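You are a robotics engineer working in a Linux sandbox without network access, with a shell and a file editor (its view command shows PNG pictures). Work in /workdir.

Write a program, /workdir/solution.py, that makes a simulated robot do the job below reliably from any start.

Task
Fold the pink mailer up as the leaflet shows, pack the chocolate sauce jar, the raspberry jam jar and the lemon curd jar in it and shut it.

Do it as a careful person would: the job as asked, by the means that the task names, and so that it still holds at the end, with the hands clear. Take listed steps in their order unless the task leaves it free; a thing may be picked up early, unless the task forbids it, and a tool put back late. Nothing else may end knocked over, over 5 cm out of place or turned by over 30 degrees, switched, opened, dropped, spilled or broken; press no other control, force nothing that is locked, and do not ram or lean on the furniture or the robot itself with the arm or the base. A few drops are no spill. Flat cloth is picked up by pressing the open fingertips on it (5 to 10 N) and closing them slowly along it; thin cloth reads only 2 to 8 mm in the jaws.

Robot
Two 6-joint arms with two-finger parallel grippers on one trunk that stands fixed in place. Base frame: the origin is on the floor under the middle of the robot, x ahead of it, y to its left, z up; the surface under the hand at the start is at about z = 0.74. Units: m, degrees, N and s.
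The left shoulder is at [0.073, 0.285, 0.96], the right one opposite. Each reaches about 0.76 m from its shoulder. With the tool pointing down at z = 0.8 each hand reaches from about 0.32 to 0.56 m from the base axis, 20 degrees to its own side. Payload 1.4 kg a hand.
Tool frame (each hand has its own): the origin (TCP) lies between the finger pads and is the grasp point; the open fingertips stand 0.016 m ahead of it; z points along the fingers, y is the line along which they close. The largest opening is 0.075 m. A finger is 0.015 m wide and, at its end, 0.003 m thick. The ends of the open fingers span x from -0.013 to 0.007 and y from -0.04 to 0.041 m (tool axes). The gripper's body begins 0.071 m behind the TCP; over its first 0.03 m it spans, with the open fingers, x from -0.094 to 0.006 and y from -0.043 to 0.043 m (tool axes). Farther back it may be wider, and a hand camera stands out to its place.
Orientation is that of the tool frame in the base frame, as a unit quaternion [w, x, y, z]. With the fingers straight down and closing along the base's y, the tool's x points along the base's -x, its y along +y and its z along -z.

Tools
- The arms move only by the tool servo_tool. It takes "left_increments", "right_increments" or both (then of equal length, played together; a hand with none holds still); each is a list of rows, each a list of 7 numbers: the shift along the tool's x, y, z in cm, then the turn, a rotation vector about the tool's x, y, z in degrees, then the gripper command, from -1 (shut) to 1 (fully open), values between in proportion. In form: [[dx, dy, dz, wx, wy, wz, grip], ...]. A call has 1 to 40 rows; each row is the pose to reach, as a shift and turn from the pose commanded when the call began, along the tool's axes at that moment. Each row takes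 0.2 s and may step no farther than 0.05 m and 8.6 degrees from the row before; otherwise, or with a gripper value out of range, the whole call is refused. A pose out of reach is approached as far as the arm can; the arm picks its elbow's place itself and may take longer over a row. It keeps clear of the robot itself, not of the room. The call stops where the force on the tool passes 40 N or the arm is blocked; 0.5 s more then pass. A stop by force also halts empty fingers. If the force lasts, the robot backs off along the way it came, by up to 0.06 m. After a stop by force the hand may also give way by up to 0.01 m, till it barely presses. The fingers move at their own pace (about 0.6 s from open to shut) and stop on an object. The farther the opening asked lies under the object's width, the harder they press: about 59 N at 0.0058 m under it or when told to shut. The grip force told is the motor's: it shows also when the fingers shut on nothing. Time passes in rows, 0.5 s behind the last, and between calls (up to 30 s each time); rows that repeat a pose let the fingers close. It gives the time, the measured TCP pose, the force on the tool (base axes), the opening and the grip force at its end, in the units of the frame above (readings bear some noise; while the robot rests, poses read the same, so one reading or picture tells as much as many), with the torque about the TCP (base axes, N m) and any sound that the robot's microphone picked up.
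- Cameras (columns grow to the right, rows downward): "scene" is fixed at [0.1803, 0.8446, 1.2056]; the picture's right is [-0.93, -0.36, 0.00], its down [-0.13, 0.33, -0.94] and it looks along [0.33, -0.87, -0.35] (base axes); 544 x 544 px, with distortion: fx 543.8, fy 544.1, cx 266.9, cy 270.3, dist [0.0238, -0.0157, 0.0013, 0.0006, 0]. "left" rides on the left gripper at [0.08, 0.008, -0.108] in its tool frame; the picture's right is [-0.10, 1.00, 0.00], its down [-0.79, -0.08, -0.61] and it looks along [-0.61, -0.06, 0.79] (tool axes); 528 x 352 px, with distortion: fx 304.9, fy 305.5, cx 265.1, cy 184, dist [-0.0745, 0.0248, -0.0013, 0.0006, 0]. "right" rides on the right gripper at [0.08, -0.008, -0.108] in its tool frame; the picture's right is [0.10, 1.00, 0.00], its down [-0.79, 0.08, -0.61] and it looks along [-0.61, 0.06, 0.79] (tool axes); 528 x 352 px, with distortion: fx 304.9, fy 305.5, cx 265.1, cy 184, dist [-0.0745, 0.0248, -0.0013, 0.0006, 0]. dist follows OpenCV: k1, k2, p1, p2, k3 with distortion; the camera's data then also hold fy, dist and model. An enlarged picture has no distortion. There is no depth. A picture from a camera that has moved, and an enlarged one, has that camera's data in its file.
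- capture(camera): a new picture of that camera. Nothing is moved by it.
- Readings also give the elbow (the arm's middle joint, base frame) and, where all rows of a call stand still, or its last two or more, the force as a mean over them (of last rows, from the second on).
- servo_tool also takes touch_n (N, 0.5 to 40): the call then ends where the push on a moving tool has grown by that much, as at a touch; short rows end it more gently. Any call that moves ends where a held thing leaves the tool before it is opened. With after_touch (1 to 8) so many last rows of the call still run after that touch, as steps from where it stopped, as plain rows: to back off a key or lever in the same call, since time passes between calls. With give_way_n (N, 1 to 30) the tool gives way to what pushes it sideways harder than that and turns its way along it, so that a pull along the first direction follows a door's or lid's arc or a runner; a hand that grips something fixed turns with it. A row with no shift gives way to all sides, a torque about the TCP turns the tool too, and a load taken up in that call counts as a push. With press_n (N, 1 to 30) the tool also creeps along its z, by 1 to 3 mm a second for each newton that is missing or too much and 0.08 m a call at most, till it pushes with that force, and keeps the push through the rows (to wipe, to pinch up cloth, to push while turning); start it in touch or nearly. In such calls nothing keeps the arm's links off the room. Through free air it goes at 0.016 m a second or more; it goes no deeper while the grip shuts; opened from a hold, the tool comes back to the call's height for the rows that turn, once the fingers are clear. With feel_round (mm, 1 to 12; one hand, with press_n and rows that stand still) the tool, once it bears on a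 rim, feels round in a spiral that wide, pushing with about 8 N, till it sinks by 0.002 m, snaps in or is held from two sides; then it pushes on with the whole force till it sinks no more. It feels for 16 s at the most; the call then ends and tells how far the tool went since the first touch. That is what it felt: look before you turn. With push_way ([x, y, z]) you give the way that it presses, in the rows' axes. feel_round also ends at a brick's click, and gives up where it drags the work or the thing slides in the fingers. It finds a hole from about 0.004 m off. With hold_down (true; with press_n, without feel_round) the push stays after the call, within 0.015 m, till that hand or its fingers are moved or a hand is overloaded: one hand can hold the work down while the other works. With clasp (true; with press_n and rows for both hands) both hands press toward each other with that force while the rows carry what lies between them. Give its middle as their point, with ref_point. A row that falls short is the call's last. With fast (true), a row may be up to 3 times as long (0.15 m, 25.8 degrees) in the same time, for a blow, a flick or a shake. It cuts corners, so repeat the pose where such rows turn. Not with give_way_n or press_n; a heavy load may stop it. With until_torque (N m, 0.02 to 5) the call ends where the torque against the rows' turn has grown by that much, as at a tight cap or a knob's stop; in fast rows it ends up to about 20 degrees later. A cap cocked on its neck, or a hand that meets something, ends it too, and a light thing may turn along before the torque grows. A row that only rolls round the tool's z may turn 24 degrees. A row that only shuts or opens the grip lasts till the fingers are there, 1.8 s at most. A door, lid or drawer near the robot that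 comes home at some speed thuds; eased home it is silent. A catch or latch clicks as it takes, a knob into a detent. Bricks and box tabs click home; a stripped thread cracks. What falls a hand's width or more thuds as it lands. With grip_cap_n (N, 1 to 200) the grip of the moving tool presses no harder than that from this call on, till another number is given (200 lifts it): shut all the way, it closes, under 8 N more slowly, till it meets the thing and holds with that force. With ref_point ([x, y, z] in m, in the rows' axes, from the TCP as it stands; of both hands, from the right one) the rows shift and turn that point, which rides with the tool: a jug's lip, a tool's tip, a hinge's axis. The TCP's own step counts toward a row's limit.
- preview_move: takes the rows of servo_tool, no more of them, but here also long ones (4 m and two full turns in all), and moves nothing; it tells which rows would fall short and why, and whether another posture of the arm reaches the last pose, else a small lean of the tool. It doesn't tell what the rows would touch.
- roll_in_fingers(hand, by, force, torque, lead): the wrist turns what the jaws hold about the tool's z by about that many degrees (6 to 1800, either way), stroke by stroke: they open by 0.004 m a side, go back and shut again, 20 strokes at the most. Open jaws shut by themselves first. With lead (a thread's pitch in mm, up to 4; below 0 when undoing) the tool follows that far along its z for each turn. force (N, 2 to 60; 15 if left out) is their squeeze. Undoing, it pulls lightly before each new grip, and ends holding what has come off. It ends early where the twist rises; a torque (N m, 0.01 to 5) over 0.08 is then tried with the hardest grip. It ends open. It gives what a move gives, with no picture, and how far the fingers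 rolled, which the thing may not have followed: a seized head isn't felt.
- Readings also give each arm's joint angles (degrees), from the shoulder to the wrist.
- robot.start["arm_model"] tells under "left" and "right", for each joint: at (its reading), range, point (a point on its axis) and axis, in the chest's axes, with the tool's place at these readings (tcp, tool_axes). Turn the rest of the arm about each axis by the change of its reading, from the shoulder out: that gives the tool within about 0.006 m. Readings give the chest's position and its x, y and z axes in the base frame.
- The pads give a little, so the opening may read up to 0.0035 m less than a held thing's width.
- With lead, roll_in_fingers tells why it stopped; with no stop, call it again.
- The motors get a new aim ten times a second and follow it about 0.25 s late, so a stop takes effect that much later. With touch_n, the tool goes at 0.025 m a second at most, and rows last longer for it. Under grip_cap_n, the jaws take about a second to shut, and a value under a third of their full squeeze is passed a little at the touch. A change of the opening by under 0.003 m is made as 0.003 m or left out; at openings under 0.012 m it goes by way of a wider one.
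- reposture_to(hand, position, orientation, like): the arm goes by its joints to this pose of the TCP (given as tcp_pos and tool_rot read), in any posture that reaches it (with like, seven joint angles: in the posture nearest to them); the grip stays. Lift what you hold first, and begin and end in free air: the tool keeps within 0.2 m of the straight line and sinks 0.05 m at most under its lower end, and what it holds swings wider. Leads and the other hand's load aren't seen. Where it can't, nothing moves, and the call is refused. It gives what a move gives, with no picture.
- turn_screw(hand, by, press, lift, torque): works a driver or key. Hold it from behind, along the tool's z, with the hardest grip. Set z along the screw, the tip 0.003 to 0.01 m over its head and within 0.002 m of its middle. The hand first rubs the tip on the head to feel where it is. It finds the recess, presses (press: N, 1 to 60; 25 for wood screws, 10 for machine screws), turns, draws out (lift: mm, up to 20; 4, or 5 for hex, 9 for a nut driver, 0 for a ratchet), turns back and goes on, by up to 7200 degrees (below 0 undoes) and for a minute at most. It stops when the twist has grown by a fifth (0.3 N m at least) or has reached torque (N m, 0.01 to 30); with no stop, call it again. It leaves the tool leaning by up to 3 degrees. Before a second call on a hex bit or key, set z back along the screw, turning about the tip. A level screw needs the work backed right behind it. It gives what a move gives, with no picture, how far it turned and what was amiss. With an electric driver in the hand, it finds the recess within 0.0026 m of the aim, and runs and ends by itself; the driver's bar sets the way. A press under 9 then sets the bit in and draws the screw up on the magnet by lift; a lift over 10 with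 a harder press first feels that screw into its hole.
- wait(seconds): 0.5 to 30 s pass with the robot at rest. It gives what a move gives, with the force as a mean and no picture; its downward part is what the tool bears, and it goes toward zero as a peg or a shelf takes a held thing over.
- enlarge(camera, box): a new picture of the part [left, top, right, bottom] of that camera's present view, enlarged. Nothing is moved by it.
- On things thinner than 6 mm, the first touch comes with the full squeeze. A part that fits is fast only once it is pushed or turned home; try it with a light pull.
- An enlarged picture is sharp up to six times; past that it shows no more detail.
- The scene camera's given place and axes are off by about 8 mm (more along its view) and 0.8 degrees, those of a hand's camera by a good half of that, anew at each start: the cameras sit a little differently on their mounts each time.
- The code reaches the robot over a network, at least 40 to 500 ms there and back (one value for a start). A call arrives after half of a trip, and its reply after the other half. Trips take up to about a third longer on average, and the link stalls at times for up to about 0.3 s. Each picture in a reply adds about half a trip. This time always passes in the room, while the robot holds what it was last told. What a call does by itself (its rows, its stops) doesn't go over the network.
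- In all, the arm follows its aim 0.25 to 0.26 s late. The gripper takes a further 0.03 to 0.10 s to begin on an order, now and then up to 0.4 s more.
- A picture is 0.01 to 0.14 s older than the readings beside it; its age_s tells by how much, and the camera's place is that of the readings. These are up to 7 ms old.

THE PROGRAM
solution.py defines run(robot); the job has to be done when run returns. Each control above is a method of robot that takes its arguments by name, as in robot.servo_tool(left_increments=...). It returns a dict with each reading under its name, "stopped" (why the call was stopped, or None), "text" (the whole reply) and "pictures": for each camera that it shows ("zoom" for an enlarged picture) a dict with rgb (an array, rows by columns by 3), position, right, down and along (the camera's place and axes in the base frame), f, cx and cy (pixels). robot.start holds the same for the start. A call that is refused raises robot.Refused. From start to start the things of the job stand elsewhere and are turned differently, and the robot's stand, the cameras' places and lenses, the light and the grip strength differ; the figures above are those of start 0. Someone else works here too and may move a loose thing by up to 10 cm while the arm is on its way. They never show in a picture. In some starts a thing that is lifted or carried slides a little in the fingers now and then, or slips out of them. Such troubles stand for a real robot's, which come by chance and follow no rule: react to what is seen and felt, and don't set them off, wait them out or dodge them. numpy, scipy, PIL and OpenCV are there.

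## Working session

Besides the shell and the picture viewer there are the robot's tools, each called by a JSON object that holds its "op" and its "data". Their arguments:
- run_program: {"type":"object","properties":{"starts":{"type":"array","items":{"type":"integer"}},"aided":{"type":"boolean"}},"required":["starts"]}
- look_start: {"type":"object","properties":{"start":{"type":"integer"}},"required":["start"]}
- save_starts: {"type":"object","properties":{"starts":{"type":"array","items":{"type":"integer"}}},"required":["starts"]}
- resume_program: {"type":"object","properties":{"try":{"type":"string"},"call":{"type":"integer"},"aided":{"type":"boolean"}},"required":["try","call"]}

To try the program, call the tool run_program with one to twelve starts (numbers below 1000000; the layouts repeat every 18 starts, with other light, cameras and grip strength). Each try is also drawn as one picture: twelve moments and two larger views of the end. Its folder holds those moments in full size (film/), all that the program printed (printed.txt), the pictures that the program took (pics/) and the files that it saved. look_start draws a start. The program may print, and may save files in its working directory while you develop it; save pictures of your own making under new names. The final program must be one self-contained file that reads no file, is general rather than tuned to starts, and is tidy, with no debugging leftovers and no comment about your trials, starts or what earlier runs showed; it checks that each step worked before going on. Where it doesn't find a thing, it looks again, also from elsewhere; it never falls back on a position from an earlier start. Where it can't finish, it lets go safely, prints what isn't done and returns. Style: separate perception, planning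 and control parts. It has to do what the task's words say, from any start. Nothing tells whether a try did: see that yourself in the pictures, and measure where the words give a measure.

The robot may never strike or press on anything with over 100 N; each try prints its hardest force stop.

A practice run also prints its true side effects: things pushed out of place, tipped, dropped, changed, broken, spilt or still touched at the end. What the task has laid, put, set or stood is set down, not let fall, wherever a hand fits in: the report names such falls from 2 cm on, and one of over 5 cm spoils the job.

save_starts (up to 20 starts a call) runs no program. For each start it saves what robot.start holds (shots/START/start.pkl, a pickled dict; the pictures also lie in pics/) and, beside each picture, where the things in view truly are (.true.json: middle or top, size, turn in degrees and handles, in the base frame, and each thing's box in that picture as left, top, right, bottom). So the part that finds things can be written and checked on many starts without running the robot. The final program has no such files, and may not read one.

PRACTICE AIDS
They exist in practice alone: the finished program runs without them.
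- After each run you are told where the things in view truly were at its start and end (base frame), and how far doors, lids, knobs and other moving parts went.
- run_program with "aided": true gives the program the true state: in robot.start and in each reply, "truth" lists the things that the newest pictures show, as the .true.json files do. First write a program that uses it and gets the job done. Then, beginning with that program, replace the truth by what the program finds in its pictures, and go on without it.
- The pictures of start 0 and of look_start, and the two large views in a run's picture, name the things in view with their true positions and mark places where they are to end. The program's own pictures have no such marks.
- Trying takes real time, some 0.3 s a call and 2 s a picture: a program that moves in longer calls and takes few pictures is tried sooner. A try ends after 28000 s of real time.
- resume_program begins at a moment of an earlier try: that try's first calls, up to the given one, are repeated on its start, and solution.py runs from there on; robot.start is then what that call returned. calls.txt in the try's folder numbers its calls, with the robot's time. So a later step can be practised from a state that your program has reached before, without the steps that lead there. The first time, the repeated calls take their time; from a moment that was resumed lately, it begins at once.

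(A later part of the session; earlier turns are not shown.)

```bash
cd /workdir; cat dev/s2_see.py
```

```text
from s1_geom import *

# ----------------------------------------------------------------------------------------------
# Perception
# ----------------------------------------------------------------------------------------------


def ramp(value, low, high):
    return np.clip((value - low) / (high - low), 0, 1)


def sample(image, pixels):
    grid = np.atleast_3d(pixels.astype(np.float32)) if pixels.ndim == 3 else pixels.astype(np.float32)[None]
    values = cv2.remap(image, grid[..., 0], grid[..., 1], cv2.INTER_LINEAR, borderValue=0)
    return values if pixels.ndim == 3 else values[0]


def camera_pose(picture):
    axes = Rotation.from_matrix(np.c_[picture['right'], picture['down'], picture['along']]).as_matrix()
    return frame(axes, np.array(picture['position']) * 1000)


class View:
    """A hand camera's picture, prepared for finding things in it."""

    def __init__(self, picture, camera, mount, opening):
        self.rgb, self.camera = picture['rgb'], camera
        self.focal = np.array([picture['f'], picture.get('fy', picture['f'])])
        self.centre = np.array([picture['cx'], picture['cy']])
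        self.distortion = np.array(picture.get('dist', np.zeros(5)), float)
        self.smooth = image = cv2.GaussianBlur(self.rgb.astype(np.float32), (0, 0), .8) + 4
        self.red, self.blue = np.log(image[..., 0] / image[..., 1]), np.log(image[..., 2] / image[..., 1])
        self.pink = (ramp(np.minimum(self.red + 1.5 * self.blue, 2 * self.red), .02, .14) * ramp(self.red, 1.15, .95)
                     * ramp(image[..., 0], 45, 70))
        self.slope = cv2.Sobel(image, cv2.CV_32F, 1, 0) / 8, cv2.Sobel(image, cv2.CV_32F, 0, 1) / 8
        self.light = image.mean(2)
        self.clear = np.ones(self.pink.shape, np.float32)
        bar = [(x, y, z) for x in (6, -94) for y in (-62, 62) for z in (-62, -75)]
        for solid in [(FINGER + (0, opening / 2, 0)) * (1, which, 1) for which in (1, -1)] + [bar]:
            self.hide(apply(inverse(mount), solid))

    def hide(self, corners):
        """Leave out what a convex solid, given in the camera's frame, covers."""
        hull = cv2.convexHull(self.project(corners).astype(np.int32))
        cv2.fillConvexPoly(self.clear, hull, 0)
        cv2.polylines(self.clear, [hull], True, 0, 13)

    def project(self, points):
        x, y = np.moveaxis(points[..., :2] / np.maximum(points[..., 2:], 5), -1, 0)
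        k1, k2, p1, p2, k3 = self.distortion
        r = np.minimum(x * x + y * y, 2)
        return np.stack([x * k + 2 * p1 * x * y + p2 * (r + 2 * x * x),
                         y * k + p1 * (r + 2 * y * y) + 2 * p2 * x * y], -1) * self.focal + self.centre

    def pixels(self, points):
        return self.project(apply(inverse(self.camera), points))

    def card_edges(self, pixels, normals, reach):
        """Along each normal: offsets, and how much each looks like an edge with pink card behind it."""
        steps = np.arange(-reach - 3., reach + 4)
        at = pixels[:, None] + steps[None, :, None] * normals[:, None]
        gx, gy = (sample(slope, at) for slope in self.slope)
        nx, ny = normals[:, None, None, 0], normals[:, None, None, 1]
        across, along, pink = norm(gx * nx + gy * ny), norm(gx * ny - gy * nx), sample(self.pink, at)
        before, here, after = across[:, 2:-4], across[:, 3:-3], across[:, 4:-2]
        contrast = np.maximum(here - 1.5 * along[:, 3:-3], 0) / (sample(self.light, at)[:, 3:-3] + 25)
        weight = ((here >= before) * (here > after) * pink[:, :-6] * (1 - .4 * pink[:, 5:-1])
                  * contrast ** 2 / (contrast ** 2 + .04 ** 2) * sample(self.clear, at)[:, 3:-3])
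        return steps[3:-3] + np.clip((after - before) / (4 * here - 2 * before - 2 * after + 1e-6), -.5, .5), weight


class Rim:
    """The part of the card's cut edges that a camera (posed in the mailer's frame) should see."""

    def __init__(self, view, camera, angles):
        frames, eye, to_camera = panel_frames(angles), camera[:3, 3], inverse(camera)
        facing = np.sign(((eye - frames[:, :3, 3]) * frames[:, :3, 2]).sum(1))
        flat = RIM_POINT + np.outer(facing[RIM_PANEL], UP * CARD / 2)
        points = placed(frames, RIM_PANEL, flat)
        pixels = view.project(apply(to_camera, points))
        along, out = (view.project(apply(to_camera, placed(frames, RIM_PANEL, flat + d))) - pixels for d in (RIM_ALONG, RIM_OUT))
        length = norm(along) + 1e-9
        normals = along[:, ::-1] * (1, -1) / length[:, None]
        outward = (normals * out).sum(1)
        keep = (apply(to_camera, points)[:, 2] > 40) & (np.abs(outward) > .12) & (sample(view.clear, pixels) > .99)
        keep[keep] = in_sight(frames, eye, points[keep], RIM_PANEL[keep])
        self.view, self.panel, self.flat, self.pixels = view, RIM_PANEL[keep], flat[keep], pixels[keep]
        self.normals, self.length = (normals * np.sign(outward)[:, None])[keep], np.minimum(length, 1.5)[keep]

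    def matches(self, sigma):
        """Offsets of nearby picture edges from each rim point, and their weights."""
        if not len(self.panel):
            return np.zeros((0, 1)), np.zeros((0, 1))
        offsets, weights = self.view.card_edges(self.pixels, self.normals, int(2.5 * sigma + 1))
        return offsets, weights * np.exp(-.5 * (offsets / sigma) ** 2)

    def support(self, sigma=1.5):
        return self.matches(sigma)[1].max(1)

    def agreement(self, names=NAMES):
        """Share of the named panels' visible rim that lies on a picture edge."""
        weight = self.length * np.isin(self.panel, [NAMES.index(name) for name in names])
        return (weight * ramp(self.support(), .1, .3)).sum() / (weight.sum() + 5)

    def motion(self, camera, frames):
        moved = self.view.project(apply(inverse(camera), placed(frames, self.panel, self.flat)))
        return ((moved - self.pixels) * self.normals).sum(1)


def align(views, model, spread, sigmas=(7, 5, 3.5, 2.5, 1.7, 1.2, 1, 1)):
    """Fit x, of prior 0 +- spread, so that model(x) = (cameras, angles) lays the rim on the pictures' edges."""
    x, prior = np.zeros(len(spread)), np.diag(1 / np.square(spread, dtype=float))
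    for sigma in sigmas:
        information, pull = prior.copy(), -prior @ x
        cameras, angles = model(x)
        varied = [(c, panel_frames(a)) for c, a in map(model, x + .05 * np.eye(len(x)))]
        for k, view in enumerate(views):
            rim = Rim(view, cameras[k], angles)
            offsets, weights = rim.matches(sigma)
            total = weights.sum(1)
            weight = rim.length * total / (total + .25) / (2 * sigma) ** 2
            slope = np.array([rim.motion(c[k], frames) / .05 for c, frames in varied])
            information += (slope * weight) @ slope.T
            pull += slope @ (weight * (weights * offsets).sum(1) / (total + 1e-9))
        x += np.linalg.solve(information, pull)
    return x, information


def locate_camera(view, mailer):
    """Pose of a camera in the mailer's frame from one picture of it, when its reading is degrees off."""
    camera = inverse(mailer.pose) @ view.camera
    rim = Rim(view, camera, mailer.angles)
    if len(rim.panel) < 60:
        return None
    weights = view.card_edges(rim.pixels, rim.normals, 70)[1].astype(np.float32)
    weights = cv2.blur(cv2.dilate(weights, np.ones((1, 5))), (5, 1)) * rim.length[:, None]
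    slope = np.array([rim.motion(nudge(camera, np.r_[0, 0, 0, e * .1]), panel_frames(mailer.angles)) / .1 for e in np.eye(3)])
    wide = np.arange(-9, 9.1, .5)
    turns = np.stack(np.meshgrid(wide, wide, np.arange(-7.5, 7.6, 1.5)), -1).reshape(-1, 3)
    columns = np.clip(np.round(turns @ slope).astype(int) + 70, 0, 140)
    camera = nudge(camera, np.r_[0, 0, 0, turns[weights[np.arange(len(weights)), columns].sum(1).argmax()]])
    x, information = align([view], lambda x: ([nudge(camera, x)], mailer.angles), [20, 20, 20, 5, 5, 5], (7, 7, 5, 5, 3.5, 2.5, 1.7, 1.2, 1, 1))
    camera = nudge(camera, x)
    return (camera, information) if Rim(view, camera, mailer.angles).agreement() > .7 else None


def search_mailer(views, angles, centre, span):
    """Coarse search for the place (x, y, yaw) at which the card's shape covers the pink in the pictures."""
    frames = panel_frames(angles)
    inside = placed(frames, FACE_PANEL[::3], FACE_POINT[::3])
    halo = RIM_POINT[::6] + 14 * RIM_OUT[::6]
    free = panel_at(halo[:, :2]) < 0
    halo = placed(frames, RIM_PANEL[::6][free], halo[free])
    halo = halo[halo[:, 2] < 8]
    points, signs = np.r_[inside, halo], np.r_[np.ones(len(inside)), -np.ones(len(halo))]
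    evidence = [cv2.blur(view.clear * (2 * view.pink - 1), (5, 5)) for view in views]
    best, span = np.array(centre, float), np.array(span, float)
    for step in (np.array([16, 16, 7.]), np.array([5, 5, 2.])):
        xs, ys, yaws = (c + np.arange(-(s // d), s // d + 1) * d for c, s, d in zip(best, span, step))
        shifts = np.stack(np.meshgrid(xs, ys, [0.]), -1).reshape(-1, 1, 3)
        found = []
        for yaw in yaws:
            world = apply(on_table(0, 0, yaw), points) + shifts
            score = sum(sample(e, view.pixels(world)) for e, view in zip(evidence, views)) @ signs
            found.append((score.max(), *shifts[score.argmax(), 0, :2], yaw))
        best, span = np.array(max(found)[1:]), step * 1.3
    return best


def fit_mailer(views, mailer, loose=(), spread=(12, 12, 5)):
    """The mailer with its place, and the creases in `loose` (name -> degrees of doubt), fitted to the views."""
    loose = dict(loose)
    n = 3 + len(loose)

    def believed(x):
        return Mailer(mailer.place + x[:3], {**mailer.angles, **{name: mailer.angles[name] + d for name, d in zip(loose, x[3:n])}})

    def model(x):
        m = believed(x)
        return [inverse(m.pose) @ nudge(view.camera, x[n + 6 * k:]) for k, view in enumerate(views)], m.angles
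    x, _ = align(views, model, [*spread, *loose.values(), *[1, 1, 1, .25, .25, .25] * len(views)])
    return believed(x), [Rim(view, camera, believed(x).angles) for view, camera in zip(views, model(x)[0])]


def scan_crease(views, mailer, names, candidates):
    """The angle, of the candidates, at which the named creases best explain the pictures."""
    def score(angle):
        angles = mailer.but(dict.fromkeys(names, angle)).angles
        rims = [Rim(view, inverse(mailer.pose) @ view.camera, angles) for view in views]
        return sum(((rim.support(2.5) - .2) * rim.length).sum() for rim in rims)
    return max(candidates, key=score)


def fit_mount(views, mount):
    """How a camera sits off its nominal mount, from the silhouette of the open fingers; with its information."""
    image = cv2.GaussianBlur(np.mean([view.rgb[..., 0] for view in views], 0).astype(np.float32), (0, 0), .7)
    points, ways, hands = [], [], []
    for which in (1, -1):
        for line in FINGER_SILHOUETTE:
            for a, b in zip(np.array(line[:-1]) * (1, which, 1), np.array(line[1:]) * (1, which, 1)):
                for share in np.linspace(.2, .85, int(np.clip(norm(b - a) / 3, 3, 10))):
                    points.append(a + (b - a) * share), ways.append((b - a) / norm(b - a)), hands.append(which)
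    points, ways = np.array(points), np.array(ways)

    def pixels(x, points=points):
        return views[0].project(apply(inverse(nudge(mount, x)), points))
    x, prior = np.zeros(6), np.diag(1 / np.square([3, 3, 5.5, .45, .45, .45]))
    along = pixels(x, points + ways) - pixels(x)
    normals = along[:, ::-1] * (-1, 1) * (np.array(hands) / norm(along))[:, None]

    def contrast(x):
        return np.clip(sample(image, pixels(x) + 3 * normals) - sample(image, pixels(x) - 3 * normals), -60, 60).sum()
    x = max((np.array([a, b, c, 0, 0, 0.]) for a in range(-11, 12) for b in range(-11, 12) for c in (-10, 0, 10)), key=contrast)
    for reach in (7, 6, 5, 4, 3, 3, 2, 2):
        steps = np.arange(-reach, reach + .01, .25)
        at = pixels(x)[:, None] + steps[None, :, None] * normals[:, None]
        rise = np.maximum(sample(image, at + .5 * normals[:, None]) - sample(image, at - .5 * normals[:, None]), 0)
        offset = (rise ** 2 * steps).sum(1) / ((rise ** 2).sum(1) + 1e-6)
        weight = 2 * (rise.max(1) > 6) / (1 + (3 * offset / reach) ** 2)
        slope = np.array([((pixels(x + .01 * e) - pixels(x)) * normals).sum(1) / .01 for e in np.eye(6)])
        information = prior + (slope * weight) @ slope.T
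        x = x + np.linalg.solve(information, slope @ (weight * offset) - prior @ x)
    return x, information


def whitener(information, floor):
    return np.linalg.cholesky(np.linalg.inv(np.linalg.inv(information) + np.diag(np.square(floor)))).T


def solve_calibration(sightings, mounts, mount_fits, mailer):
    """Joint offsets and camera mounts of both arms, and the place of the blank that they looked at.

    A sighting is (side, joint angles, camera pose in the mailer's frame, its information).
    """
    weights = [whitener(s[3], [.7, .7, .7, .15, .15, .15]) for s in sightings]
    mount_weights = {side: whitener(fit[1], [.5, .5, .5, .05, .05, .05]) for side, fit in mount_fits.items()}

    def unpack(x):
        return x[:3], {LEFT: x[3:9], RIGHT: x[9:15]}, {LEFT: x[15:21], RIGHT: x[21:27]}

    def errors(x):
        shift, offsets, tilts = unpack(x)
        to_mailer = inverse(on_table(*(mailer.place + shift)))
        return [weight @ difference(camera, to_mailer @ nudge(arm_chain(side, angles + offsets[side])[0] @ mounts[side], tilts[side]))
                for (side, angles, camera, _), weight in zip(sightings, weights)]

    def residuals(x):
        tilts = unpack(x)[2]
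        return np.concatenate([*errors(x), x[3:15] / 1.6, *(mount_weights[s] @ (tilts[s] - mount_fits[s][0]) for s in tilts)])
    x = least_squares(residuals, np.r_[np.zeros(15), mount_fits[LEFT][0], mount_fits[RIGHT][0]], max_nfev=6).x
    shift, offsets, tilts = unpack(x)
    return offsets, {side: nudge(mounts[side], tilts[side]) for side in tilts}, Mailer(mailer.place + shift), norm(np.array(errors(x)))
```

```bash
cd /workdir; cat dev/s3_ctl.py
```

```text
from s2_see import *

# ----------------------------------------------------------------------------------------------
# Control
# ----------------------------------------------------------------------------------------------
TRIM_LIMIT = np.array([3, 3, 3, 8, 8, 8.])


class Trouble(Exception):
    """A step did not go as it should."""


def as_goals(path):
    return [goal if isinstance(goal, Goal) else Goal(goal) for goal in (path if isinstance(path, list) else [path])]


class Arm:
    """One soft arm: turns true poses and forces into commands, and readings into true poses."""

    def __init__(self, side, start):
        self.side, self.name = side, part(side).strip()
        self.offset, self.trim, self.astray = np.zeros(6), np.zeros(6), False
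        self.read(start)
        self.command, self.jaw, self.goal = self.reading, OPENING, Goal(self.reading)
        self.mount = self.nominal_mount = inverse(self.reading) @ camera_pose(start['pictures'][self.name])

    def read(self, reply):
        w, x, y, z = reply[self.name + '_tool_rot']
        self.reading = frame(Rotation.from_quat([x, y, z, w]).as_matrix(), np.array(reply[self.name + '_tcp_pos']) * 1000)
        self.opening = reply[self.name + '_gripper_width'] * 1000
        self.load = np.array(reply[self.name + '_contact_force'])
        self.moment = np.array(reply[self.name + '_moment'])

    @property
    def angles(self):
        read, asked = joints_for(self.side, self.reading)[0], joints_for(self.side, self.command)[0]
        return read + self.offset + FLEX * (gravity_torques(self.side, read) - STIFFNESS * (asked - read))

    @property
    def pose(self):
        return arm_chain(self.side, self.angles)[0]

    def miss(self, at=TIP):
        """From the tool's point to where the goal wants it."""
        return apply(self.goal.pose, at) - apply(self.pose, at)

    def aim(self, goal):
        angles = joints_for(self.side, goal.pose)[0]
        torque = joint_torques(*arm_chain(self.side, angles)[1:], apply(goal.pose, goal.at), goal.force)
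        sag = FLEX * (gravity_torques(self.side, angles) - torque)
        return arm_chain(self.side, np.clip(angles - self.offset - sag + torque / STIFFNESS + self.trim, JOINT_LOW, JOINT_HIGH))[0]

    def learn(self, gain=1.):
        """Integral action: lean further toward the goal by what is still missing."""
        missing = joints_for(self.side, self.goal.pose)[0] - self.angles
        self.trim = np.clip(self.trim + gain * missing, -TRIM_LIMIT, TRIM_LIMIT)


class Rig:
    """Both arms and their cameras."""

    def __init__(self, robot):
        self.robot = robot
        self.arms = {side: Arm(side, robot.start) for side in (LEFT, RIGHT)}

    def move(self, paths, step=30, swing=7, hold=0, **options):
        """Take each hand through its goals, together, in rows of `step` mm and `swing` degrees."""
        paths = {side: as_goals(path) for side, path in paths.items()}
        aims = []
        for k in range(max(map(len, paths.values()))):
            aims.append({})
            for side, path in paths.items():
                arm = self.arms[side]
                arm.goal = path[min(k, len(path) - 1)]
                jaw = aims[k - 1][side][1] if k else arm.jaw
                aims[k][side] = (arm.aim(arm.goal), jaw if arm.goal.jaw is None else arm.goal.jaw)
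        rows = aims + aims[-1:] * hold
        while rows:
            rows = self.spaced(rows, step, swing)
            rows = rows[self.play(rows[:40], options):]

    def spaced(self, aims, step, swing):
        rows = [{side: (self.arms[side].command, None) for side in aims[0]}]
        for aim in aims:
            last = rows[-1]
            spans = np.array([difference(last[side][0], aim[side][0]) for side in aim])
            count = int(np.ceil(max(norm(spans[:, :3]).max() / step, norm(spans[:, 3:]).max() / swing, .5) - .02))
            rows += [{side: (between(last[side][0], pose, (i + 1) / count), jaw) for side, (pose, jaw) in aim.items()} for i in range(count)]
        return rows[1:]

    def play(self, rows, options):
        """Run one call; tells how many of its rows are done."""
        increments = {self.arms[side].name + '_increments':
                      [[*map(float, difference(self.arms[side].command, row[side][0]) / (10, 10, 10, 1, 1, 1)),
                        float(np.clip(2 * row[side][1] / OPENING - 1, -1, 1))] for row in rows] for side in rows[0]}
        reply = self.robot.servo_tool(**increments, **options)
        stopped, short = reply['stopped'] or '', False
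        for side, arm in self.arms.items():
            arm.read(reply)
            if side in rows[0]:
                arm.command, arm.jaw = rows[-1][side]
            if stopped and (side in rows[0] or 'force' in stopped):
                arm.command = arm.reading
            elif arm.name + ' hand out of reach' in reply['text']:
                arm.astray = short = True
        if 'left the tool' in stopped:
            return min(int(re.search(r'row (\d+)', stopped)[1]), max(len(rows) - 1, 1))
        if stopped or short:
            raise Trouble(stopped or 'a pose was out of reach')
        return len(rows)

    def anchor(self, side, pose):
        """Command an absolute pose, after the robot has cut a move short by an unknown amount."""
        arm = self.arms[side]
        x, y, z, w = map(float, Rotation.from_matrix(pose[:3, :3]).as_quat())
        arm.read(self.robot.reposture_to(hand=arm.name, position=(pose[:3, 3] / 1000).tolist(), orientation=[w, x, y, z]))
        arm.command, arm.astray = pose, False

    def settle(self, sides, within=1.2, tries=3):
        """Work off what the joints' friction left of the way to the goals."""
        for _ in range(tries):
            late = [side for side in sides if norm(self.arms[side].miss()) > within]
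            if not late:
                break
            for side in late:
                self.arms[side].learn(.9)
            self.move({side: self.arms[side].goal for side in late}, hold=1)

    def reach(self, paths, within=1.2, **options):
        for side in paths:
            self.arms[side].trim = np.zeros(6)
        self.move(paths, hold=1, **options)
        self.settle(list(paths), within)

    def follow(self, side, goals, gain=.7, **options):
        """Go through goals one by one against a load, leaning into it as far as it takes."""
        for goal in as_goals(goals):
            self.arms[side].learn(gain)
            self.move({side: goal}, **options)

    def grip(self, side, jaw, squeeze=200):
        goal = self.arms[side].goal
        self.move({side: Goal(goal.pose, jaw, goal.force, goal.at)}, grip_cap_n=squeeze)

    def travel(self, paths, skyline):
        """Go over the skyline to each path's first goal, and on."""
        routes = {}
        for side, path in paths.items():
            arm, goals = self.arms[side], as_goals(path)
            arm.trim = np.zeros(6)
            way = skyline.route(side, arm.angles, goals[0].pose, max(arm.jaw, goals[0].jaw or 0))
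            routes[side] = [Goal(way[0])] + [Goal(pose, goals[0].jaw) for pose in way[1:]] + goals
        self.move(routes, step=45, swing=8)

    def look(self, side):
        arm = self.arms[side]
        picture = self.robot.capture(camera=arm.name)['pictures'][arm.name]
        return View(picture, arm.pose @ arm.mount, arm.mount, arm.opening)
```

```bash
cd /workdir; sed -n 1,270p dev/s4_job.py
```

```text
from s3_ctl import *


def note(*a): pass
def rep(*a, **k): pass
def checkpoint(*a): pass
def cheat(*a): pass
def zoom(*a): pass


# ----------------------------------------------------------------------------------------------
# The job
# ----------------------------------------------------------------------------------------------
WORKPLACE = Mailer((345, 0, -90))
CREASING = np.array([320, -20, -110])
SLANTED = np.array([355, -30, -120])
REST = ((-250, -20, 200), 60, 15)
OVERVIEW = ((-130, 60, 250), 80, 0, -5)
SURVEY = [((-100, 50, 110), 110, -20, -30), ((10, -30, 170), 120, 20, -15), ((-60, -40, 180), 90, 15, 10),
          ((-220, 30, 240), 0, 25, 5), ((-100, 50, 150), -10, 20, -10), ((-90, 20, 110), -20, 0, 15)]
BOTH = (LEFT, RIGHT)
BACK_STROKE = {10: (7, -70, 246, 90, 0, -45), 40: (7, -62, 246, 90, 0, -45), 100: (7, -62, 246, 85, 0, -45),
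               108: (7, -62, 238, 45, 18, -32), 111: (5, -62, 190, 15, 15, -20), 113: (3, -62, 140, 10, 15, -18),
               115: (0, -62, 104, 10, 15, -16), 150: (0, -62, 106, 10, 15, -5), 165: (-22, -62, 106, 10, 15, -5)}
EAR_STROKES = {'front ear': {-22: (-73, 0, 25, 15), 10: (-72, 0, 32, 20), 45: (-75, 0, 42, 8), 90: (-78, 0, 42, 0), 135: (-75, 0, 28, -8),
                             170: (-71, 0, 15, -16)},
               'back ear': {-22: (73, 125, -27, -28), 10: (72, 125, -22, -36), 45: (75, 130, -16, -40), 90: (78, 145, -9, -38),
                            135: (76, 152, -8, -42), 170: (72, 155, -8, -43)}}
SIDE_STROKE = {14: (12, 1, 1, 216, 0, 15, -45), 54: (45, 5, 4, 216, 0, 20, -45), 84: (75, 5, 4, 216, 0, 25, -40),
               117: (91, 16, 12, 216, 20, 30, -25), 152: (91, 50, 12, 216, 55, 32, -12), 187: (91, 84, 13, 216, 72, 32, 0),
               202: (90, 85, 27, 216, 66, 32, 0), 215: (90, 87, 38, 221, 56, 32, 0), 240: (90, 88, 62, 230, 41, 32, 0),
               250: (90, 88, 72, 229, 30, 32, 0)}
LEAN_STROKE = {-60: (25, 5), -40: (30, 10), -20: (38, 15), 0: (45, 20)}
WING_STROKE = {-22: (0, -40), 10: (10, -40), 45: (20, -35), 90: (30, -30), 135: (40, -20), 170: (45, -10)}
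FRONT_STROKE = {55: (-101, 12), 95: (-101, 5), 125: (-106, 0), 165: (-106, 10)}


def lookup(table, key):
    return [np.interp(key, list(table), column) for column in zip(*table.values())]


def sprung(angle):
    return .63 * (angle - 18)


def stations(begin, end, step):
    return np.linspace(begin, end, int(np.ceil(abs(end - begin) / step)) + 1)


class Job:
    def __init__(self, robot):
        self.rig, self.mailer = Rig(robot), None
        self.scene = {k: v for k, v in robot.start['pictures']['scene'].items() if k != 'rgb'}

    def travel(self, paths, floor=0):
        things = [self.mailer.cloud()] if self.mailer else []
        things += [np.array(block((x - JAR_RADIUS, x + JAR_RADIUS), (y - JAR_RADIUS, y + JAR_RADIUS), [TABLE + JAR_HEIGHT])) for x, y in getattr(self, 'jars', {}).values()]
        self.rig.travel(paths, Skyline(np.concatenate([np.zeros((0, 3)), *things]), floor))

    def rest(self, *sides, height=150):
        self.travel({side: WORKPLACE.hand(side, *REST) for side in sides}, height)

    def find_blank(self):
        rig = self.rig
        self.travel({side: Goal(WORKPLACE.hand(side, *OVERVIEW), OPENING) for side in BOTH}, 200)
        self.mailer = Mailer(search_mailer([rig.look(side) for side in BOTH], {}, (380, 0, 0), (200, 280, 180)))
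        self.rest(*BOTH)

    def calibrate(self):
        rig, sightings, mount_fits = self.rig, [], {}
        stand = Mailer(np.clip(self.mailer.place, (320, -60, -90), (370, 60, -90)))
        for side, arm in rig.arms.items():
            views = []
            for spot in SURVEY:
                self.travel({side: Goal(stand.hand(side, *spot), OPENING)}, 90)
                rig.move({side: arm.goal})
                views.append(rig.look(side))
                found = locate_camera(views[-1], self.mailer)
                if found:
                    sightings.append((side, arm.angles - arm.offset, *found))
            mount_fits[side] = fit_mount(views, arm.nominal_mount)
            self.rest(side)
        offsets, mounts, self.mailer, errors = solve_calibration(
            sightings, {side: arm.nominal_mount for side, arm in rig.arms.items()}, mount_fits, self.mailer)
        note('calibration', errors, offsets, self.mailer.place)
        for side, arm in rig.arms.items():
            arm.offset, arm.mount = offsets[side], mounts[side]

    def press(self, poses, force, at=TIP, jaw=0):
        """Set fingertips down at the poses and lean on them."""
        rig = self.rig
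        rig.reach({side: Goal(shifted(pose, 8 * UP), jaw, at=at) for side, pose in poses.items()}, step=20)
        rig.move({side: [Goal(shifted(pose, -2 * UP), at=at), Goal(pose, force=-force * UP, at=at)] for side, pose in poses.items()}, step=5, hold=1)

    def lift_off(self, *sides, by=40):
        rig = self.rig
        poses = {side: rig.arms[side].pose for side in sides}
        for side in sides:
            rig.arms[side].trim = np.zeros(6)
        rig.move({side: [pose, shifted(pose, 8 * UP)] for side, pose in poses.items()}, step=6)
        rig.move({side: shifted(pose, by * UP) for side, pose in poses.items()})

    def drag(self, place, force=5):
        rig, begin = self.rig, self.mailer.place

        def hands(m):
            return {side: m.hand(side, (-200, 0, CARD), 20, 25, 0, at=(4, 0, 16)) for side in BOTH}
        self.travel({side: Goal(shifted(pose, 50 * UP), 0) for side, pose in hands(self.mailer).items()}, 80)
        self.press(hands(self.mailer), force, (4, 0, 16))

        for share in (.2, .4, .6, .8, 1, 1, 1):
            self.mailer = Mailer(begin + (place - begin) * share, self.mailer.angles)
            goals = {}
            for side, pose in hands(self.mailer).items():
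                way = (pose - rig.arms[side].pose)[:3, 3] * (1, 1, 0)
                rig.arms[side].learn(.5)
                goals[side] = Goal(pose, force=force * (.4 * way / max(norm(way), 4) - UP))
            rig.move(goals, step=8)
        rep(self, LEFT, 'dragged'); rep(self, RIGHT, 'dragged')
        self.lift_off(*BOTH, by=80)

    def observe(self, side, loose=(), spot=((-165, -65, 115), 40, 10, 0)):
        rig = self.rig
        self.travel({side: self.mailer.hand(side, *spot)}, 0)
        rig.move({side: rig.arms[side].goal})
        rig.look(side)
        cheat(self)

    def withdraw(self, side, by=50):
        arm = self.rig.arms[side]
        arm.trim, pose = np.zeros(6), arm.pose
        self.rig.move({side: [pose, nudge(pose, (0, 0, -10, 0, 0, 0))]}, step=5)
        self.rig.move({side: nudge(pose, (0, 0, -by, 0, 0, 0))}, step=20)

    def jar_pose(self, side, place, height=0):
        out = np.array(place) - arm_base(side)[:2]
        poses = [frame(hand_rotation(np.degrees(np.arctan2(out[1], out[0])), pitch), (*place, TABLE + 24 + height)) for pitch in range(10, 61, 5)]
        return next((pose for pose in poses if comfort(side, shifted(pose, 40 * UP)) > 10), poses[-1])

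    def move_jar(self, side, place, target):
        rig, pose = self.rig, self.jar_pose(side, place)
        self.travel({side: Goal(shifted(pose, 60 * UP), OPENING)}, 90)
        rig.reach({side: pose}, within=3)
        rig.grip(side, 0, 40)
        rep(self, side, 'jar')
        end = frame(turn(UP * 0) @ pose[:3, :3], (*target, pose[2, 3]))
        rig.move({side: [shifted(pose, 15 * UP), shifted(end, 15 * UP)]})
        rig.reach({side: end}, step=6, within=3)
        rig.grip(side, OPENING)
        rig.move({side: shifted(end, 80 * UP)})

    def flip(self, side, edge, crease, head, pitch, top, strokes=0):
        """Lift a flat panel by its edge with one pad while the other fingertip stands in its crease."""
        rig, arm, m = self.rig, self.rig.arms[side], self.mailer
        edge, crease = np.array([*edge, CARD]), np.array([*crease, CARD])
        span = norm(crease - edge)
        inward = (crease - edge) / span
        way = np.sign(inward[:2] @ polar(head + 90))
        wide, good = min(span + 11, OPENING), 0

        def stance(roll, opening, jaw, down=0, push=0, share=1., rise=0):
            at = finger_tip(way, opening) + (4 * np.sign(pitch), 0, 0)
            pose = m.hand(side, crease + 6 * inward + rise * UP, head, pitch, -way * roll, at)
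            return Goal(pose, jaw, m.vector(side, push * inward - down * UP), at * (1, -side * share, 1))
        self.travel({side: stance(-2.5, wide, wide, rise=90)}, 0)
        rig.reach({side: stance(-2.5, wide, wide, rise=8)}, step=20)
        rig.move({side: stance(-2.5, wide, wide, rise=-2)}, step=5)
        for _ in range(6):
            press, jaw = 14 if good else 20, span - 20
            rig.move({side: stance(-2.5, wide, wide, press, 0, .35)}, step=12, swing=5, hold=1)
            rep(self, side, 'down', finger_tip(way, arm.opening))
            rig.move({side: [stance(-2.5, span + 6, j, press, 4, .7) for j in np.linspace(wide - 4, jaw, 7)]}, grip_cap_n=10, hold=2)
            rep(self, side, 'close', finger_tip(way, arm.opening))
            if good and not strokes:
                rig.grip(side, 0, 14)
                rep(self, side, 'shut', finger_tip(way, arm.opening))
                jaw = 0
            grasp = arm.opening + 2
            if grasp > jaw + 10:
                rig.move({side: [stance(roll, grasp, jaw, np.interp(roll, (15, 38, 65), (press, 12, 10)),
                                        np.interp(roll, (15, 38, 65), (4, -1, -2.5))) for roll in np.linspace(2, top, 6)]}, swing=6, grip_cap_n=15)
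                rep(self, side, 'rolled', finger_tip(way, arm.opening))
                good += arm.opening > jaw + 4
            if arm.opening < 20:
                return
            if arm.opening < 42 and not jaw:
                return
            rig.move({side: [stance(.35 * top, grasp, jaw, 12), stance(.35 * top, wide - 2, wide - 2, 12)]}, swing=5, hold=1)
            if arm.opening < 20 or good == strokes > 0:
                return
        raise Trouble('a panel would not lift')

    def front_grip(self, side, m, x, angle, radius=32, pitch=18, down=0, jaw=0):
        """Goal for a pinch on the front wall, `radius` from its hinge, when the wall stands at `angle`."""
        point = (x, -56.5 - radius * polar(angle)[0], CARD / 2 + radius * polar(angle)[1])
        return Goal(m.hand(side, point, 0, pitch, 90 - angle, at=(4, 0, 16)), jaw, -down * UP, (4, 0, 16 + radius))

    def fold_front(self, side, top=158):
        rig, m = self.rig, self.mailer
        self.flip(side, (25, -119.3), (25, -56.5), 0, 18, 52)

        def grip(angle, radius, down=0, jaw=0):
            return self.front_grip(side, m, 25, angle, radius, 18, down, jaw)
        rig.move({side: grip(90, 5, 8)}, grip_cap_n=60, hold=2)
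        rep(self, side, 'pinched')
        rig.move({side: [grip(112, 5, 7), grip(90, 5, 5), grip(62, 5)]}, swing=5)
        rig.grip(side, 16)
        rig.reach({side: grip(62, 32, 0, 16)}, within=2.5)
        rig.grip(side, 0, 60)
        rep(self, side, 'regripped')
        rig.move({side: [grip(angle, 32, 6) for angle in (75, 90, 105, 120)]}, swing=6)
        for angle in (135, 147, top):
            rig.move({side: grip(angle, 32, 7)}, swing=5, hold=1)
            rep(self, side, 'pinch rolled')
        rig.move({side: [grip(130, 32, 5), grip(105, 32, 3), grip(88, 32, 1)]}, swing=6)
        self.mailer = m.but({'front': 84})

    def carry(self, side, place, x, angle, radius=32, pitch=18):
        begin = self.mailer.place
        stops = [Mailer(begin + (place - begin) * share, self.mailer.angles) for share in np.linspace(0, 1, 5)[1:]]
        self.rig.reach({side: [self.front_grip(side, m, x, angle, radius, pitch) for m in stops]}, step=12, swing=4, within=2)
        self.mailer = stops[-1]

    def regrip(self, side, x, angle, radius=32, pitch=18):
        """Slide the pinch along the front wall."""
        rig = self.rig
        rig.grip(side, 20)
        rig.reach({side: self.front_grip(side, self.mailer, x, angle, radius, pitch, 0, 20)}, step=20, within=2.5)
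        rig.grip(side, 0, 60)
        rep(self, side, 'regripped')

    def start_back(self, side, top=46, x=-55):
        rig = self.rig
        self.regrip(side, x, 86)
        self.carry(side, CREASING, x, 86)
        rep(self, side, 'carried')
        m = self.mailer
        self.hold(-side, (-65, 100), 45, 35, -20, 0, 14)

        def lifted(angle, force):
            goal = self.front_grip(side, m.tipped(np.array([0, 56.5, CARD / 2]), (-angle, 0, 0)), x, 86)
            goal.force = m.vector(side, (0, *(force * polar(90 - angle))))
            return goal
        self.sweep(side, [lifted(a, 2) for a in np.linspace(12, top, 4)], [lifted(a, 0) for a in np.linspace(top - 10, 20, 3)])
        self.withdraw(-side, 30)
        rig.move({side: [lifted(12, 0), lifted(0, -1)]}, step=12)
        rep(self, side, 'down')
        rig.grip(side, 30)
        self.withdraw(side, 60)
        self.mailer = m.but({'back': 18})
        rep(self, side, 'out')

    def hold(self, side, point, head, pitch, roll=0, jaw=0, force=18):
        pose = self.mailer.hand(side, (*point, CARD)[:3], head, pitch, roll, at=(4, 0, 16))
        self.travel({side: Goal(shifted(pose, 90 * UP), jaw)}, 100)
        self.press({side: pose}, force, (4, 0, 16), jaw)
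        rep(self, side, 'hold')

    def sweep(self, side, goals, back, gain=.7):
        rig = self.rig
        for k, goal in enumerate(goals + goals[-1:]):
            rig.follow(side, goal, gain, step=12)
            if k % 2 == 0 or k == len(goals): rep(self, side, 'sweep')
        rig.arms[side].trim = np.zeros(6)
        if back:
            rig.move({side: [Goal(goal.pose, goal.jaw) for goal in back]}, step=12)
            rep(self, side, 'sprung')

    def back_goal(self, side, angle, load=0):
        lid, x, y, head, pitch, roll = lookup(BACK_STROKE, angle)
```

```bash
cd /workdir; sed -n 271,540p dev/s4_job.py
```

```text
        name = 'tuck' if y > 229 else 'lid' if y > 120 else 'back'
        m = self.mailer.but({'back': angle, 'lid': min(lid, lid * load)})
        return m.against(side, name, (x, y), head, pitch, roll, load * 180 / (y - 56.5))

    def raise_back(self, side, top):
        rig, m = self.rig, self.mailer
        rest = m.angles['back']
        after = sprung(top) if rest < 50 or top > 120 else 80
        first = self.back_goal(side, rest - 6).pose
        first = shifted(first, UP * max(0, TABLE + 6 - apply(first, TIP)[2]))
        self.travel({side: Goal(shifted(first, m.vector(side, (-50, 20, 60))), 0)}, 0)
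        rig.reach({side: [shifted(first, m.vector(side, (-40, 0, 5))), first]}, step=20, within=3)
        rep(self, side, 'under')
        angles = [a for a in (*range(20, 101, 16), 108, 111, 113, 115, 128, 140, 150, 160) if rest < a < top - 3] + [top]
        self.sweep(side, [self.back_goal(side, a, ramp(a - rest, -10, 40)) for a in angles],
                   [self.back_goal(side, a) for a in [*(a for a in angles[-2::-1] if a > after - 14), after - 14]])
        pose = rig.arms[side].goal.pose
        rig.move({side: shifted(pose, m.vector(side, (-70, 0, 60)))})
        self.mailer = m.but({'back': after})

    def front_goal(self, side, angle, load=0):
        y, roll = lookup(FRONT_STROKE, angle)
        return self.mailer.but({'front': angle}).against(side, 'front', (-35, y), 10, 15, roll, 3.5 * load)

    def raise_front(self, side, top):
        rig, m = self.rig, self.mailer
        rest, after = m.angles['front'], sprung(top)
        first = self.front_goal(side, rest - 14).pose
        self.travel({side: Goal(shifted(first, 60 * UP), 0)}, 120)
        rig.reach({side: first}, step=20, within=3)
        self.sweep(side, [self.front_goal(side, a, ramp(a - rest, -10, 40)) for a in stations(rest + 5, top, 16)],
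                   [self.front_goal(side, a) for a in stations(top - 8, after - 14, 12)])
        rig.move({side: shifted(rig.arms[side].goal.pose, 60 * UP)})
        self.mailer = m.but({'front': after})

    def ear_goal(self, side, name, angle, load=0):
        y, head, pitch, roll = lookup(EAR_STROKES[name], angle)
        return self.mailer.but({part(side, name): angle}).against(side, name, (-141, y), head, pitch, roll, 1.3 * load)

    def fold_ear(self, side, name, top=172):
        rig, m = self.rig, self.mailer
        rest, after = m.angles[part(side, name)], sprung(top)
        first = self.ear_goal(side, name, rest - 15).pose
        self.travel({side: Goal(nudge(first, (0, 0, -70, 0, 0, 0)), 0)}, 0)
        rig.reach({side: first}, step=20, within=2.5)
        rep(self, side, 'by ' + name)
        self.sweep(side, [self.ear_goal(side, name, a, ramp(a - rest, -10, 20)) for a in stations(rest + 5, top, 20)],
                   [self.ear_goal(side, name, a) for a in stations(top - 10, after - 15, 15)])
        self.withdraw(side, 60)
        self.mailer = m.but({part(side, name): after})

    def side_goal(self, side, fold, load=0):
        """Goal for the inner finger on the side flap when its three creases together are folded that far."""
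        *creases, x, jaw, pitch, roll = lookup(SIDE_STROKE, fold)
        m = self.mailer.but({part(side, name): angle for name, angle in zip(('outer wall', 'wall top', 'inner wall'), creases)})
        return m.against(side, 'inner wall', (-x, 0), 90, pitch, roll, load, jaw, finger_tip(-1, jaw) + (3, 0, 0))

    def take_front(self, side, x=-65, pitch=25):
        rig, m = self.rig, self.mailer
        around = self.front_grip(side, m, x, m.angles['front'], 32, pitch, 0, 30)
        self.travel({side: Goal(nudge(around.pose, (0, 0, -70, 0, 0, 0)), 30)}, 100)
        rig.reach({side: around}, step=20, within=2.5)
        rig.grip(side, 0, 60)
        rep(self, side, 'took front')

    def raise_side(self, side):
        rig, m = self.rig, self.mailer
        self.take_front(-side)
        held = self.front_grip(-side, m, -65, 89, 32, 25)
        first = self.side_goal(side, 14).pose
        first = shifted(first, UP * (TABLE + 8 - apply(first, TIP)[2]))
        self.travel({side: Goal(shifted(first, m.vector(side, (-45, 0, 50))), 0)}, 100)
        rig.reach({-side: [held, shifted(held.pose, 45 * UP)], side: shifted(first, m.vector(side, (-40, 0, 3)))}, step=15, within=2.5)
        rep(self, -side, 'lifted')
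        rig.reach({side: first}, step=15, within=3)
        rep(self, side, 'under')
        held.force = -5 * UP
        rig.move({-side: [held.pose, held], side: self.side_goal(side, 22)}, step=10, hold=1)
        rep(self, -side, 'lowered')
        self.sweep(side, [self.side_goal(side, a, 1) for a in stations(35, 117, 16)], [])
        self.leave_side(side)
        self.mailer = m.but({'front': 89, part(side, 'outer wall'): 40, part(side, 'wall top'): 15})

    def let_go(self, side):
        self.rig.grip(side, 30)
        self.withdraw(side, 70)

    def leave_side(self, side):
        self.rig.arms[side].trim = np.zeros(6)
        self.rig.move({side: [self.side_goal(side, a) for a in (100, 84, 66, 50)]}, step=12)
        rep(self, side, 'left')
        self.rig.move({side: shifted(self.rig.arms[side].goal.pose, self.mailer.vector(side, (-45, 0, 40)))})

    def roll_side(self, side):
        rig = self.rig
        first = self.side_goal(side, 22).pose
        self.travel({side: Goal(shifted(first, self.mailer.vector(side, (-50, 0, 60))), 0)}, 0)
        rig.reach({side: [shifted(first, self.mailer.vector(side, (-45, 0, 5))), first]}, within=3)
        rep(self, side, 'hooked')
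        self.sweep(side, [self.side_goal(side, a, 1) for a in stations(45, 117, 16)], [])
        self.roll_over(side)

    def roll_over(self, side):
        rig, arm = self.rig, self.rig.arms[side]
        for fold in stations(130, 250, 12):
            rig.follow(side, self.side_goal(side, fold, 2 * (fold < 205)), .5, step=10, grip_cap_n=15)
            if fold > 185: rep(self, side, 'roll %d' % fold, finger_tip(-1, rig.arms[side].opening))
        checkpoint(self, 'rolled')
        self.seat(side)

    def seat(self, side):
        rig, arm, m = self.rig, self.rig.arms[side], self.mailer

        def clamp(jaw, z, roll=0, down=0):
            return Goal(m.hand(side, (-100 + max(0, jaw - 10) / 2, 0, z), 90, 32, roll, (3, 0, 16)), jaw, -down * UP)
        z = m.local(side, apply(arm.pose, (3, 0, 16)))[2]
        for jaw, squeeze in ((20, 15), (8, 15), (0, 25), (0, 40)):
            rig.move({side: clamp(jaw, z + 1)}, grip_cap_n=squeeze, hold=3)
            rep(self, side, 'squeeze %d' % squeeze, finger_tip(-1, arm.opening))
        checkpoint(self, 'squeezed')
        rig.move({side: clamp(0, z, 6, 8)}, hold=2)
        rep(self, side, 'pushed', finger_tip(-1, arm.opening))
        rig.move({side: clamp(0, z)}, hold=2)

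    def hold_front(self, side, down=8):
        self.take_front(side)
        goal = self.rig.arms[side].goal
        self.rig.move({side: Goal(goal.pose, 0, -down * UP, (4, 0, 16))}, hold=1)

    def lean_lid(self, side, top=-52):
        rig, m = self.rig, self.mailer
        rest, after = m.angles['lid'], -sprung(-top)

        def goal(angle, load=0):
            return m.but({'lid': angle}).against(side, 'lid', (-70, 205), 60, *lookup(LEAN_STROKE, angle), 2.3 * load, face=-1)
        first = goal(rest + 12).pose
        self.travel({side: Goal(nudge(first, (0, 0, -60, 0, 0, 0)), 0)}, 0)
        rig.reach({side: first}, step=20, within=3)
        self.sweep(side, [goal(a, ramp(rest - a, -5, 20)) for a in stations(rest - 5, top, 16)], [goal(a) for a in stations(top + 8, after + 12, 12)])
        self.withdraw(side, 50)
        self.mailer = m.but({'lid': after})

    def pack_jar(self, side, name, slot):
        rig, arm, m = self.rig, self.rig.arms[side], self.mailer
        place = self.jars.pop(name)
        out = place - arm_base(side)[:2]
        head = np.degrees(np.arctan2(out[1], out[0]))
        pitch = next((p for p in (20, 25, 30, 35) if comfort(side, frame(hand_rotation(head, p), (*place, TABLE + 60))) > 8), 40)
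        pick = frame(hand_rotation(head, pitch), (*place, TABLE + 24))
        self.travel({side: Goal(shifted(pick, 50 * UP), OPENING)}, 30)
        rig.reach({side: pick}, step=15, within=2.5)
        rig.grip(side, 0, 30)
        rep(self, side, 'jar %d' % pitch, (0, 0, 0))
        put = m.hand(side, (slot, 0, 24 + CARD), 0, pitch, at=(0, 0, 0))
        rig.move({side: shifted(pick, 25 * UP)}, step=12)
        self.travel({side: shifted(put, 75 * UP)}, 25)
        rig.settle([side], 2)
        rep(self, side, 'over', (0, 0, 0))
        rig.move({side: [shifted(put, 10 * UP)]}, step=15, hold=1)
        rig.settle([side], 1.5)
        rig.move({side: Goal(put, force=-3 * UP, at=(0, 0, 0))}, step=4, hold=1)
        rep(self, side, 'down', (0, 0, 0))
        rig.move({side: [put, Goal(put, 54)]}, hold=2)
        rep(self, side, 'open', (0, 0, 0))
        rig.move({side: shifted(put, 75 * UP)}, step=12)

    def fold_wing(self, side, top=174):
        rig, m = self.rig, self.mailer
        name = part(side, 'wing')
        rest, after = m.angles[name], sprung(top)

        def goal(angle, load=0):
            return m.but({name: angle}).against(side, 'wing', (-131, 172), 90, *lookup(WING_STROKE, angle), 2.8 * load)
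        first = goal(rest - 18).pose
        self.travel({side: Goal(nudge(first, (0, 0, -70, 0, 0, 0)), 0)}, 0)
        rig.reach({side: first}, step=20, within=2.5)
        rep(self, side, 'by ' + name)
        self.sweep(side, [goal(a, ramp(a - rest, -10, 20)) for a in stations(rest + 5, top, 20)], [goal(a) for a in stations(top - 10, after - 18, 15)])
        self.withdraw(side, 60)
        self.mailer = m.but({name: after})

    def tuck_grip(self, side, lid, tuck, jaw=0, down=0):
        m = self.mailer.but({'lid': lid, 'tuck': tuck})
        pose = m.hand(side, m.point('tuck', (-50, 246, 0)), 0, 35, lid + tuck, at=(4, 0, 16))
        return Goal(pose, jaw, m.vector(side, (0, *(-down * polar(90 + lid)))), (4, 0, 32))

    def take_tuck(self, side, down=5):
        rig, m = self.rig, self.mailer
        lid = m.angles['lid']
        tuck = max(m.angles['tuck'], 4 - lid)
        around = shifted(self.tuck_grip(side, lid, tuck).pose, m.vector(side, (0, .45 * (tuck - m.angles['tuck']), 0)))
        self.travel({side: Goal(nudge(around, (0, 0, -50, 0, 0, 0)), 60)})
        rig.reach({side: around}, step=20, within=3)
        rig.grip(side, 0, 60)
        rig.move({side: self.tuck_grip(side, -20, 24, 0, down)}, hold=1)
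        rep(self, side, 'took tuck')
        self.mailer = m.but({'lid': -20, 'tuck': 24})

    def fold_tuck(self, side, top=100):
        rig, after = self.rig, sprung(top)
        for tuck in stations(45, top, 20):
            rig.follow(side, self.tuck_grip(side, -24, tuck, 0, 3), .5, swing=6)
            rep(self, side, 'tuck %d' % tuck)
        rig.arms[side].trim = np.zeros(6)
        rig.move({side: [self.tuck_grip(side, -20, tuck) for tuck in stations(top - 10, after, 15)]}, swing=6)
        self.mailer = self.mailer.but({'tuck': after})
        self.let_go(side)

    def straddle(self, side, lid, tuck, push=0, down=0, wide=0):
        """Goal for one fingertip on the tuck and the other on the lid (or, `wide` open, above it)."""
        m = self.mailer.but({'lid': lid, 'tuck': tuck})
        front, rear = m.point('tuck', (-15, 271, -CARD / 2)), m.point('lid', (-15, 196, -CARD / 2))
        roll = np.degrees(np.arctan2(*(rear - front)[:0:-1]))
        jaw = wide or min(norm(rear - front), OPENING)
        at = finger_tip(-1, jaw) + (3, 0, 0)
        pose = m.hand(side, front, 0, 25, max(roll, np.interp(lid, (-25, 45), (14, 4))), at)
        return Goal(pose, jaw, m.vector(side, (0, push, -down)), at * (1, -side, 1))

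    def back_up(self, side):
        """Stand a finger on the table against the back wall."""
        rig, m = self.rig, self.mailer

        def stance(y, z):
            return m.hand(side, (-25, y + 22 + OPENING / 2, z), 0, 22, 0, (4, 0, 16))
        self.travel({side: Goal(stance(75, 90), OPENING)})
        rig.reach({side: [stance(75, 10), stance(58, 8)]}, step=15, within=2)
        self.press({side: stance(58, 0)}, 14, (4, 0, 16), OPENING)
        rep(self, side, 'backing')

    def shut(self, side, top=122, low=46):
        rig, arm, m = self.rig, self.rig.arms[side], self.mailer
        lid, tuck = m.angles['lid'], m.angles['tuck']
        first = self.straddle(side, lid - 2, tuck - 5, wide=OPENING).pose
        self.travel({side: Goal(shifted(first, 30 * UP), OPENING)})
        rig.reach({side: first}, step=15, within=2.5)
        for angle in stations(lid + 8, low, 12):
            rig.follow(side, self.straddle(side, angle, np.interp(angle, (lid, lid + 30), (tuck, 70)), 0, 2.5, OPENING), .5, step=10)
        rep(self, side, 'lid %d' % angle, finger_tip(-1, arm.opening))
        self.mailer = m.but({'lid': low, 'tuck': 70})
        self.back_up(-side)
        checkpoint(self, 'lowered')
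        arm.trim = np.zeros(6)
        for angle in stations(80, top, 11):
            rig.follow(side, self.straddle(side, low + 2, angle, np.interp(angle, (70, 105), (1, 4)), 3), .6, step=10, grip_cap_n=25, hold=1)
            rep(self, side, 'tuck %d' % angle, finger_tip(-1, arm.opening))
        checkpoint(self, 'squeezed')
        for angle in (56, 62, 68):
            rig.follow(side, self.straddle(side, angle, top - 4, 3, 4), .5, step=10, hold=1)
            rep(self, side, 'lid %d' % angle, finger_tip(-1, arm.opening))
        checkpoint(self, 'entered')
        self.press_lid(side)

    def press_lid(self, side):
        rig, arm, m = self.rig, self.rig.arms[side], self.mailer

        def goal(lid, roll, jaw, down):
            at = finger_tip(1, jaw) + (3, 0, 0)
            pose = m.hand(side, m.but({'lid': lid}).point('lid', (-15, 196, -CARD / 2)), 0, 25, roll, at)
            return Goal(pose, jaw, -down * UP, at * (1, -side, 1))
        for step in ((71, 30, 42, 4), (73, 16, 42, 4), (75, 4, 48, 4), (82, -4, 58, 5), (90, -6, 62, 7), (92, -6, 62, 12)):
            rig.follow(side, goal(*step), .3, step=8, hold=1)
            rep(self, side, 'press %d' % step[0], finger_tip(1, arm.opening))
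        self.lift_off(side, by=60)
        rep(self, side, 'off')
```

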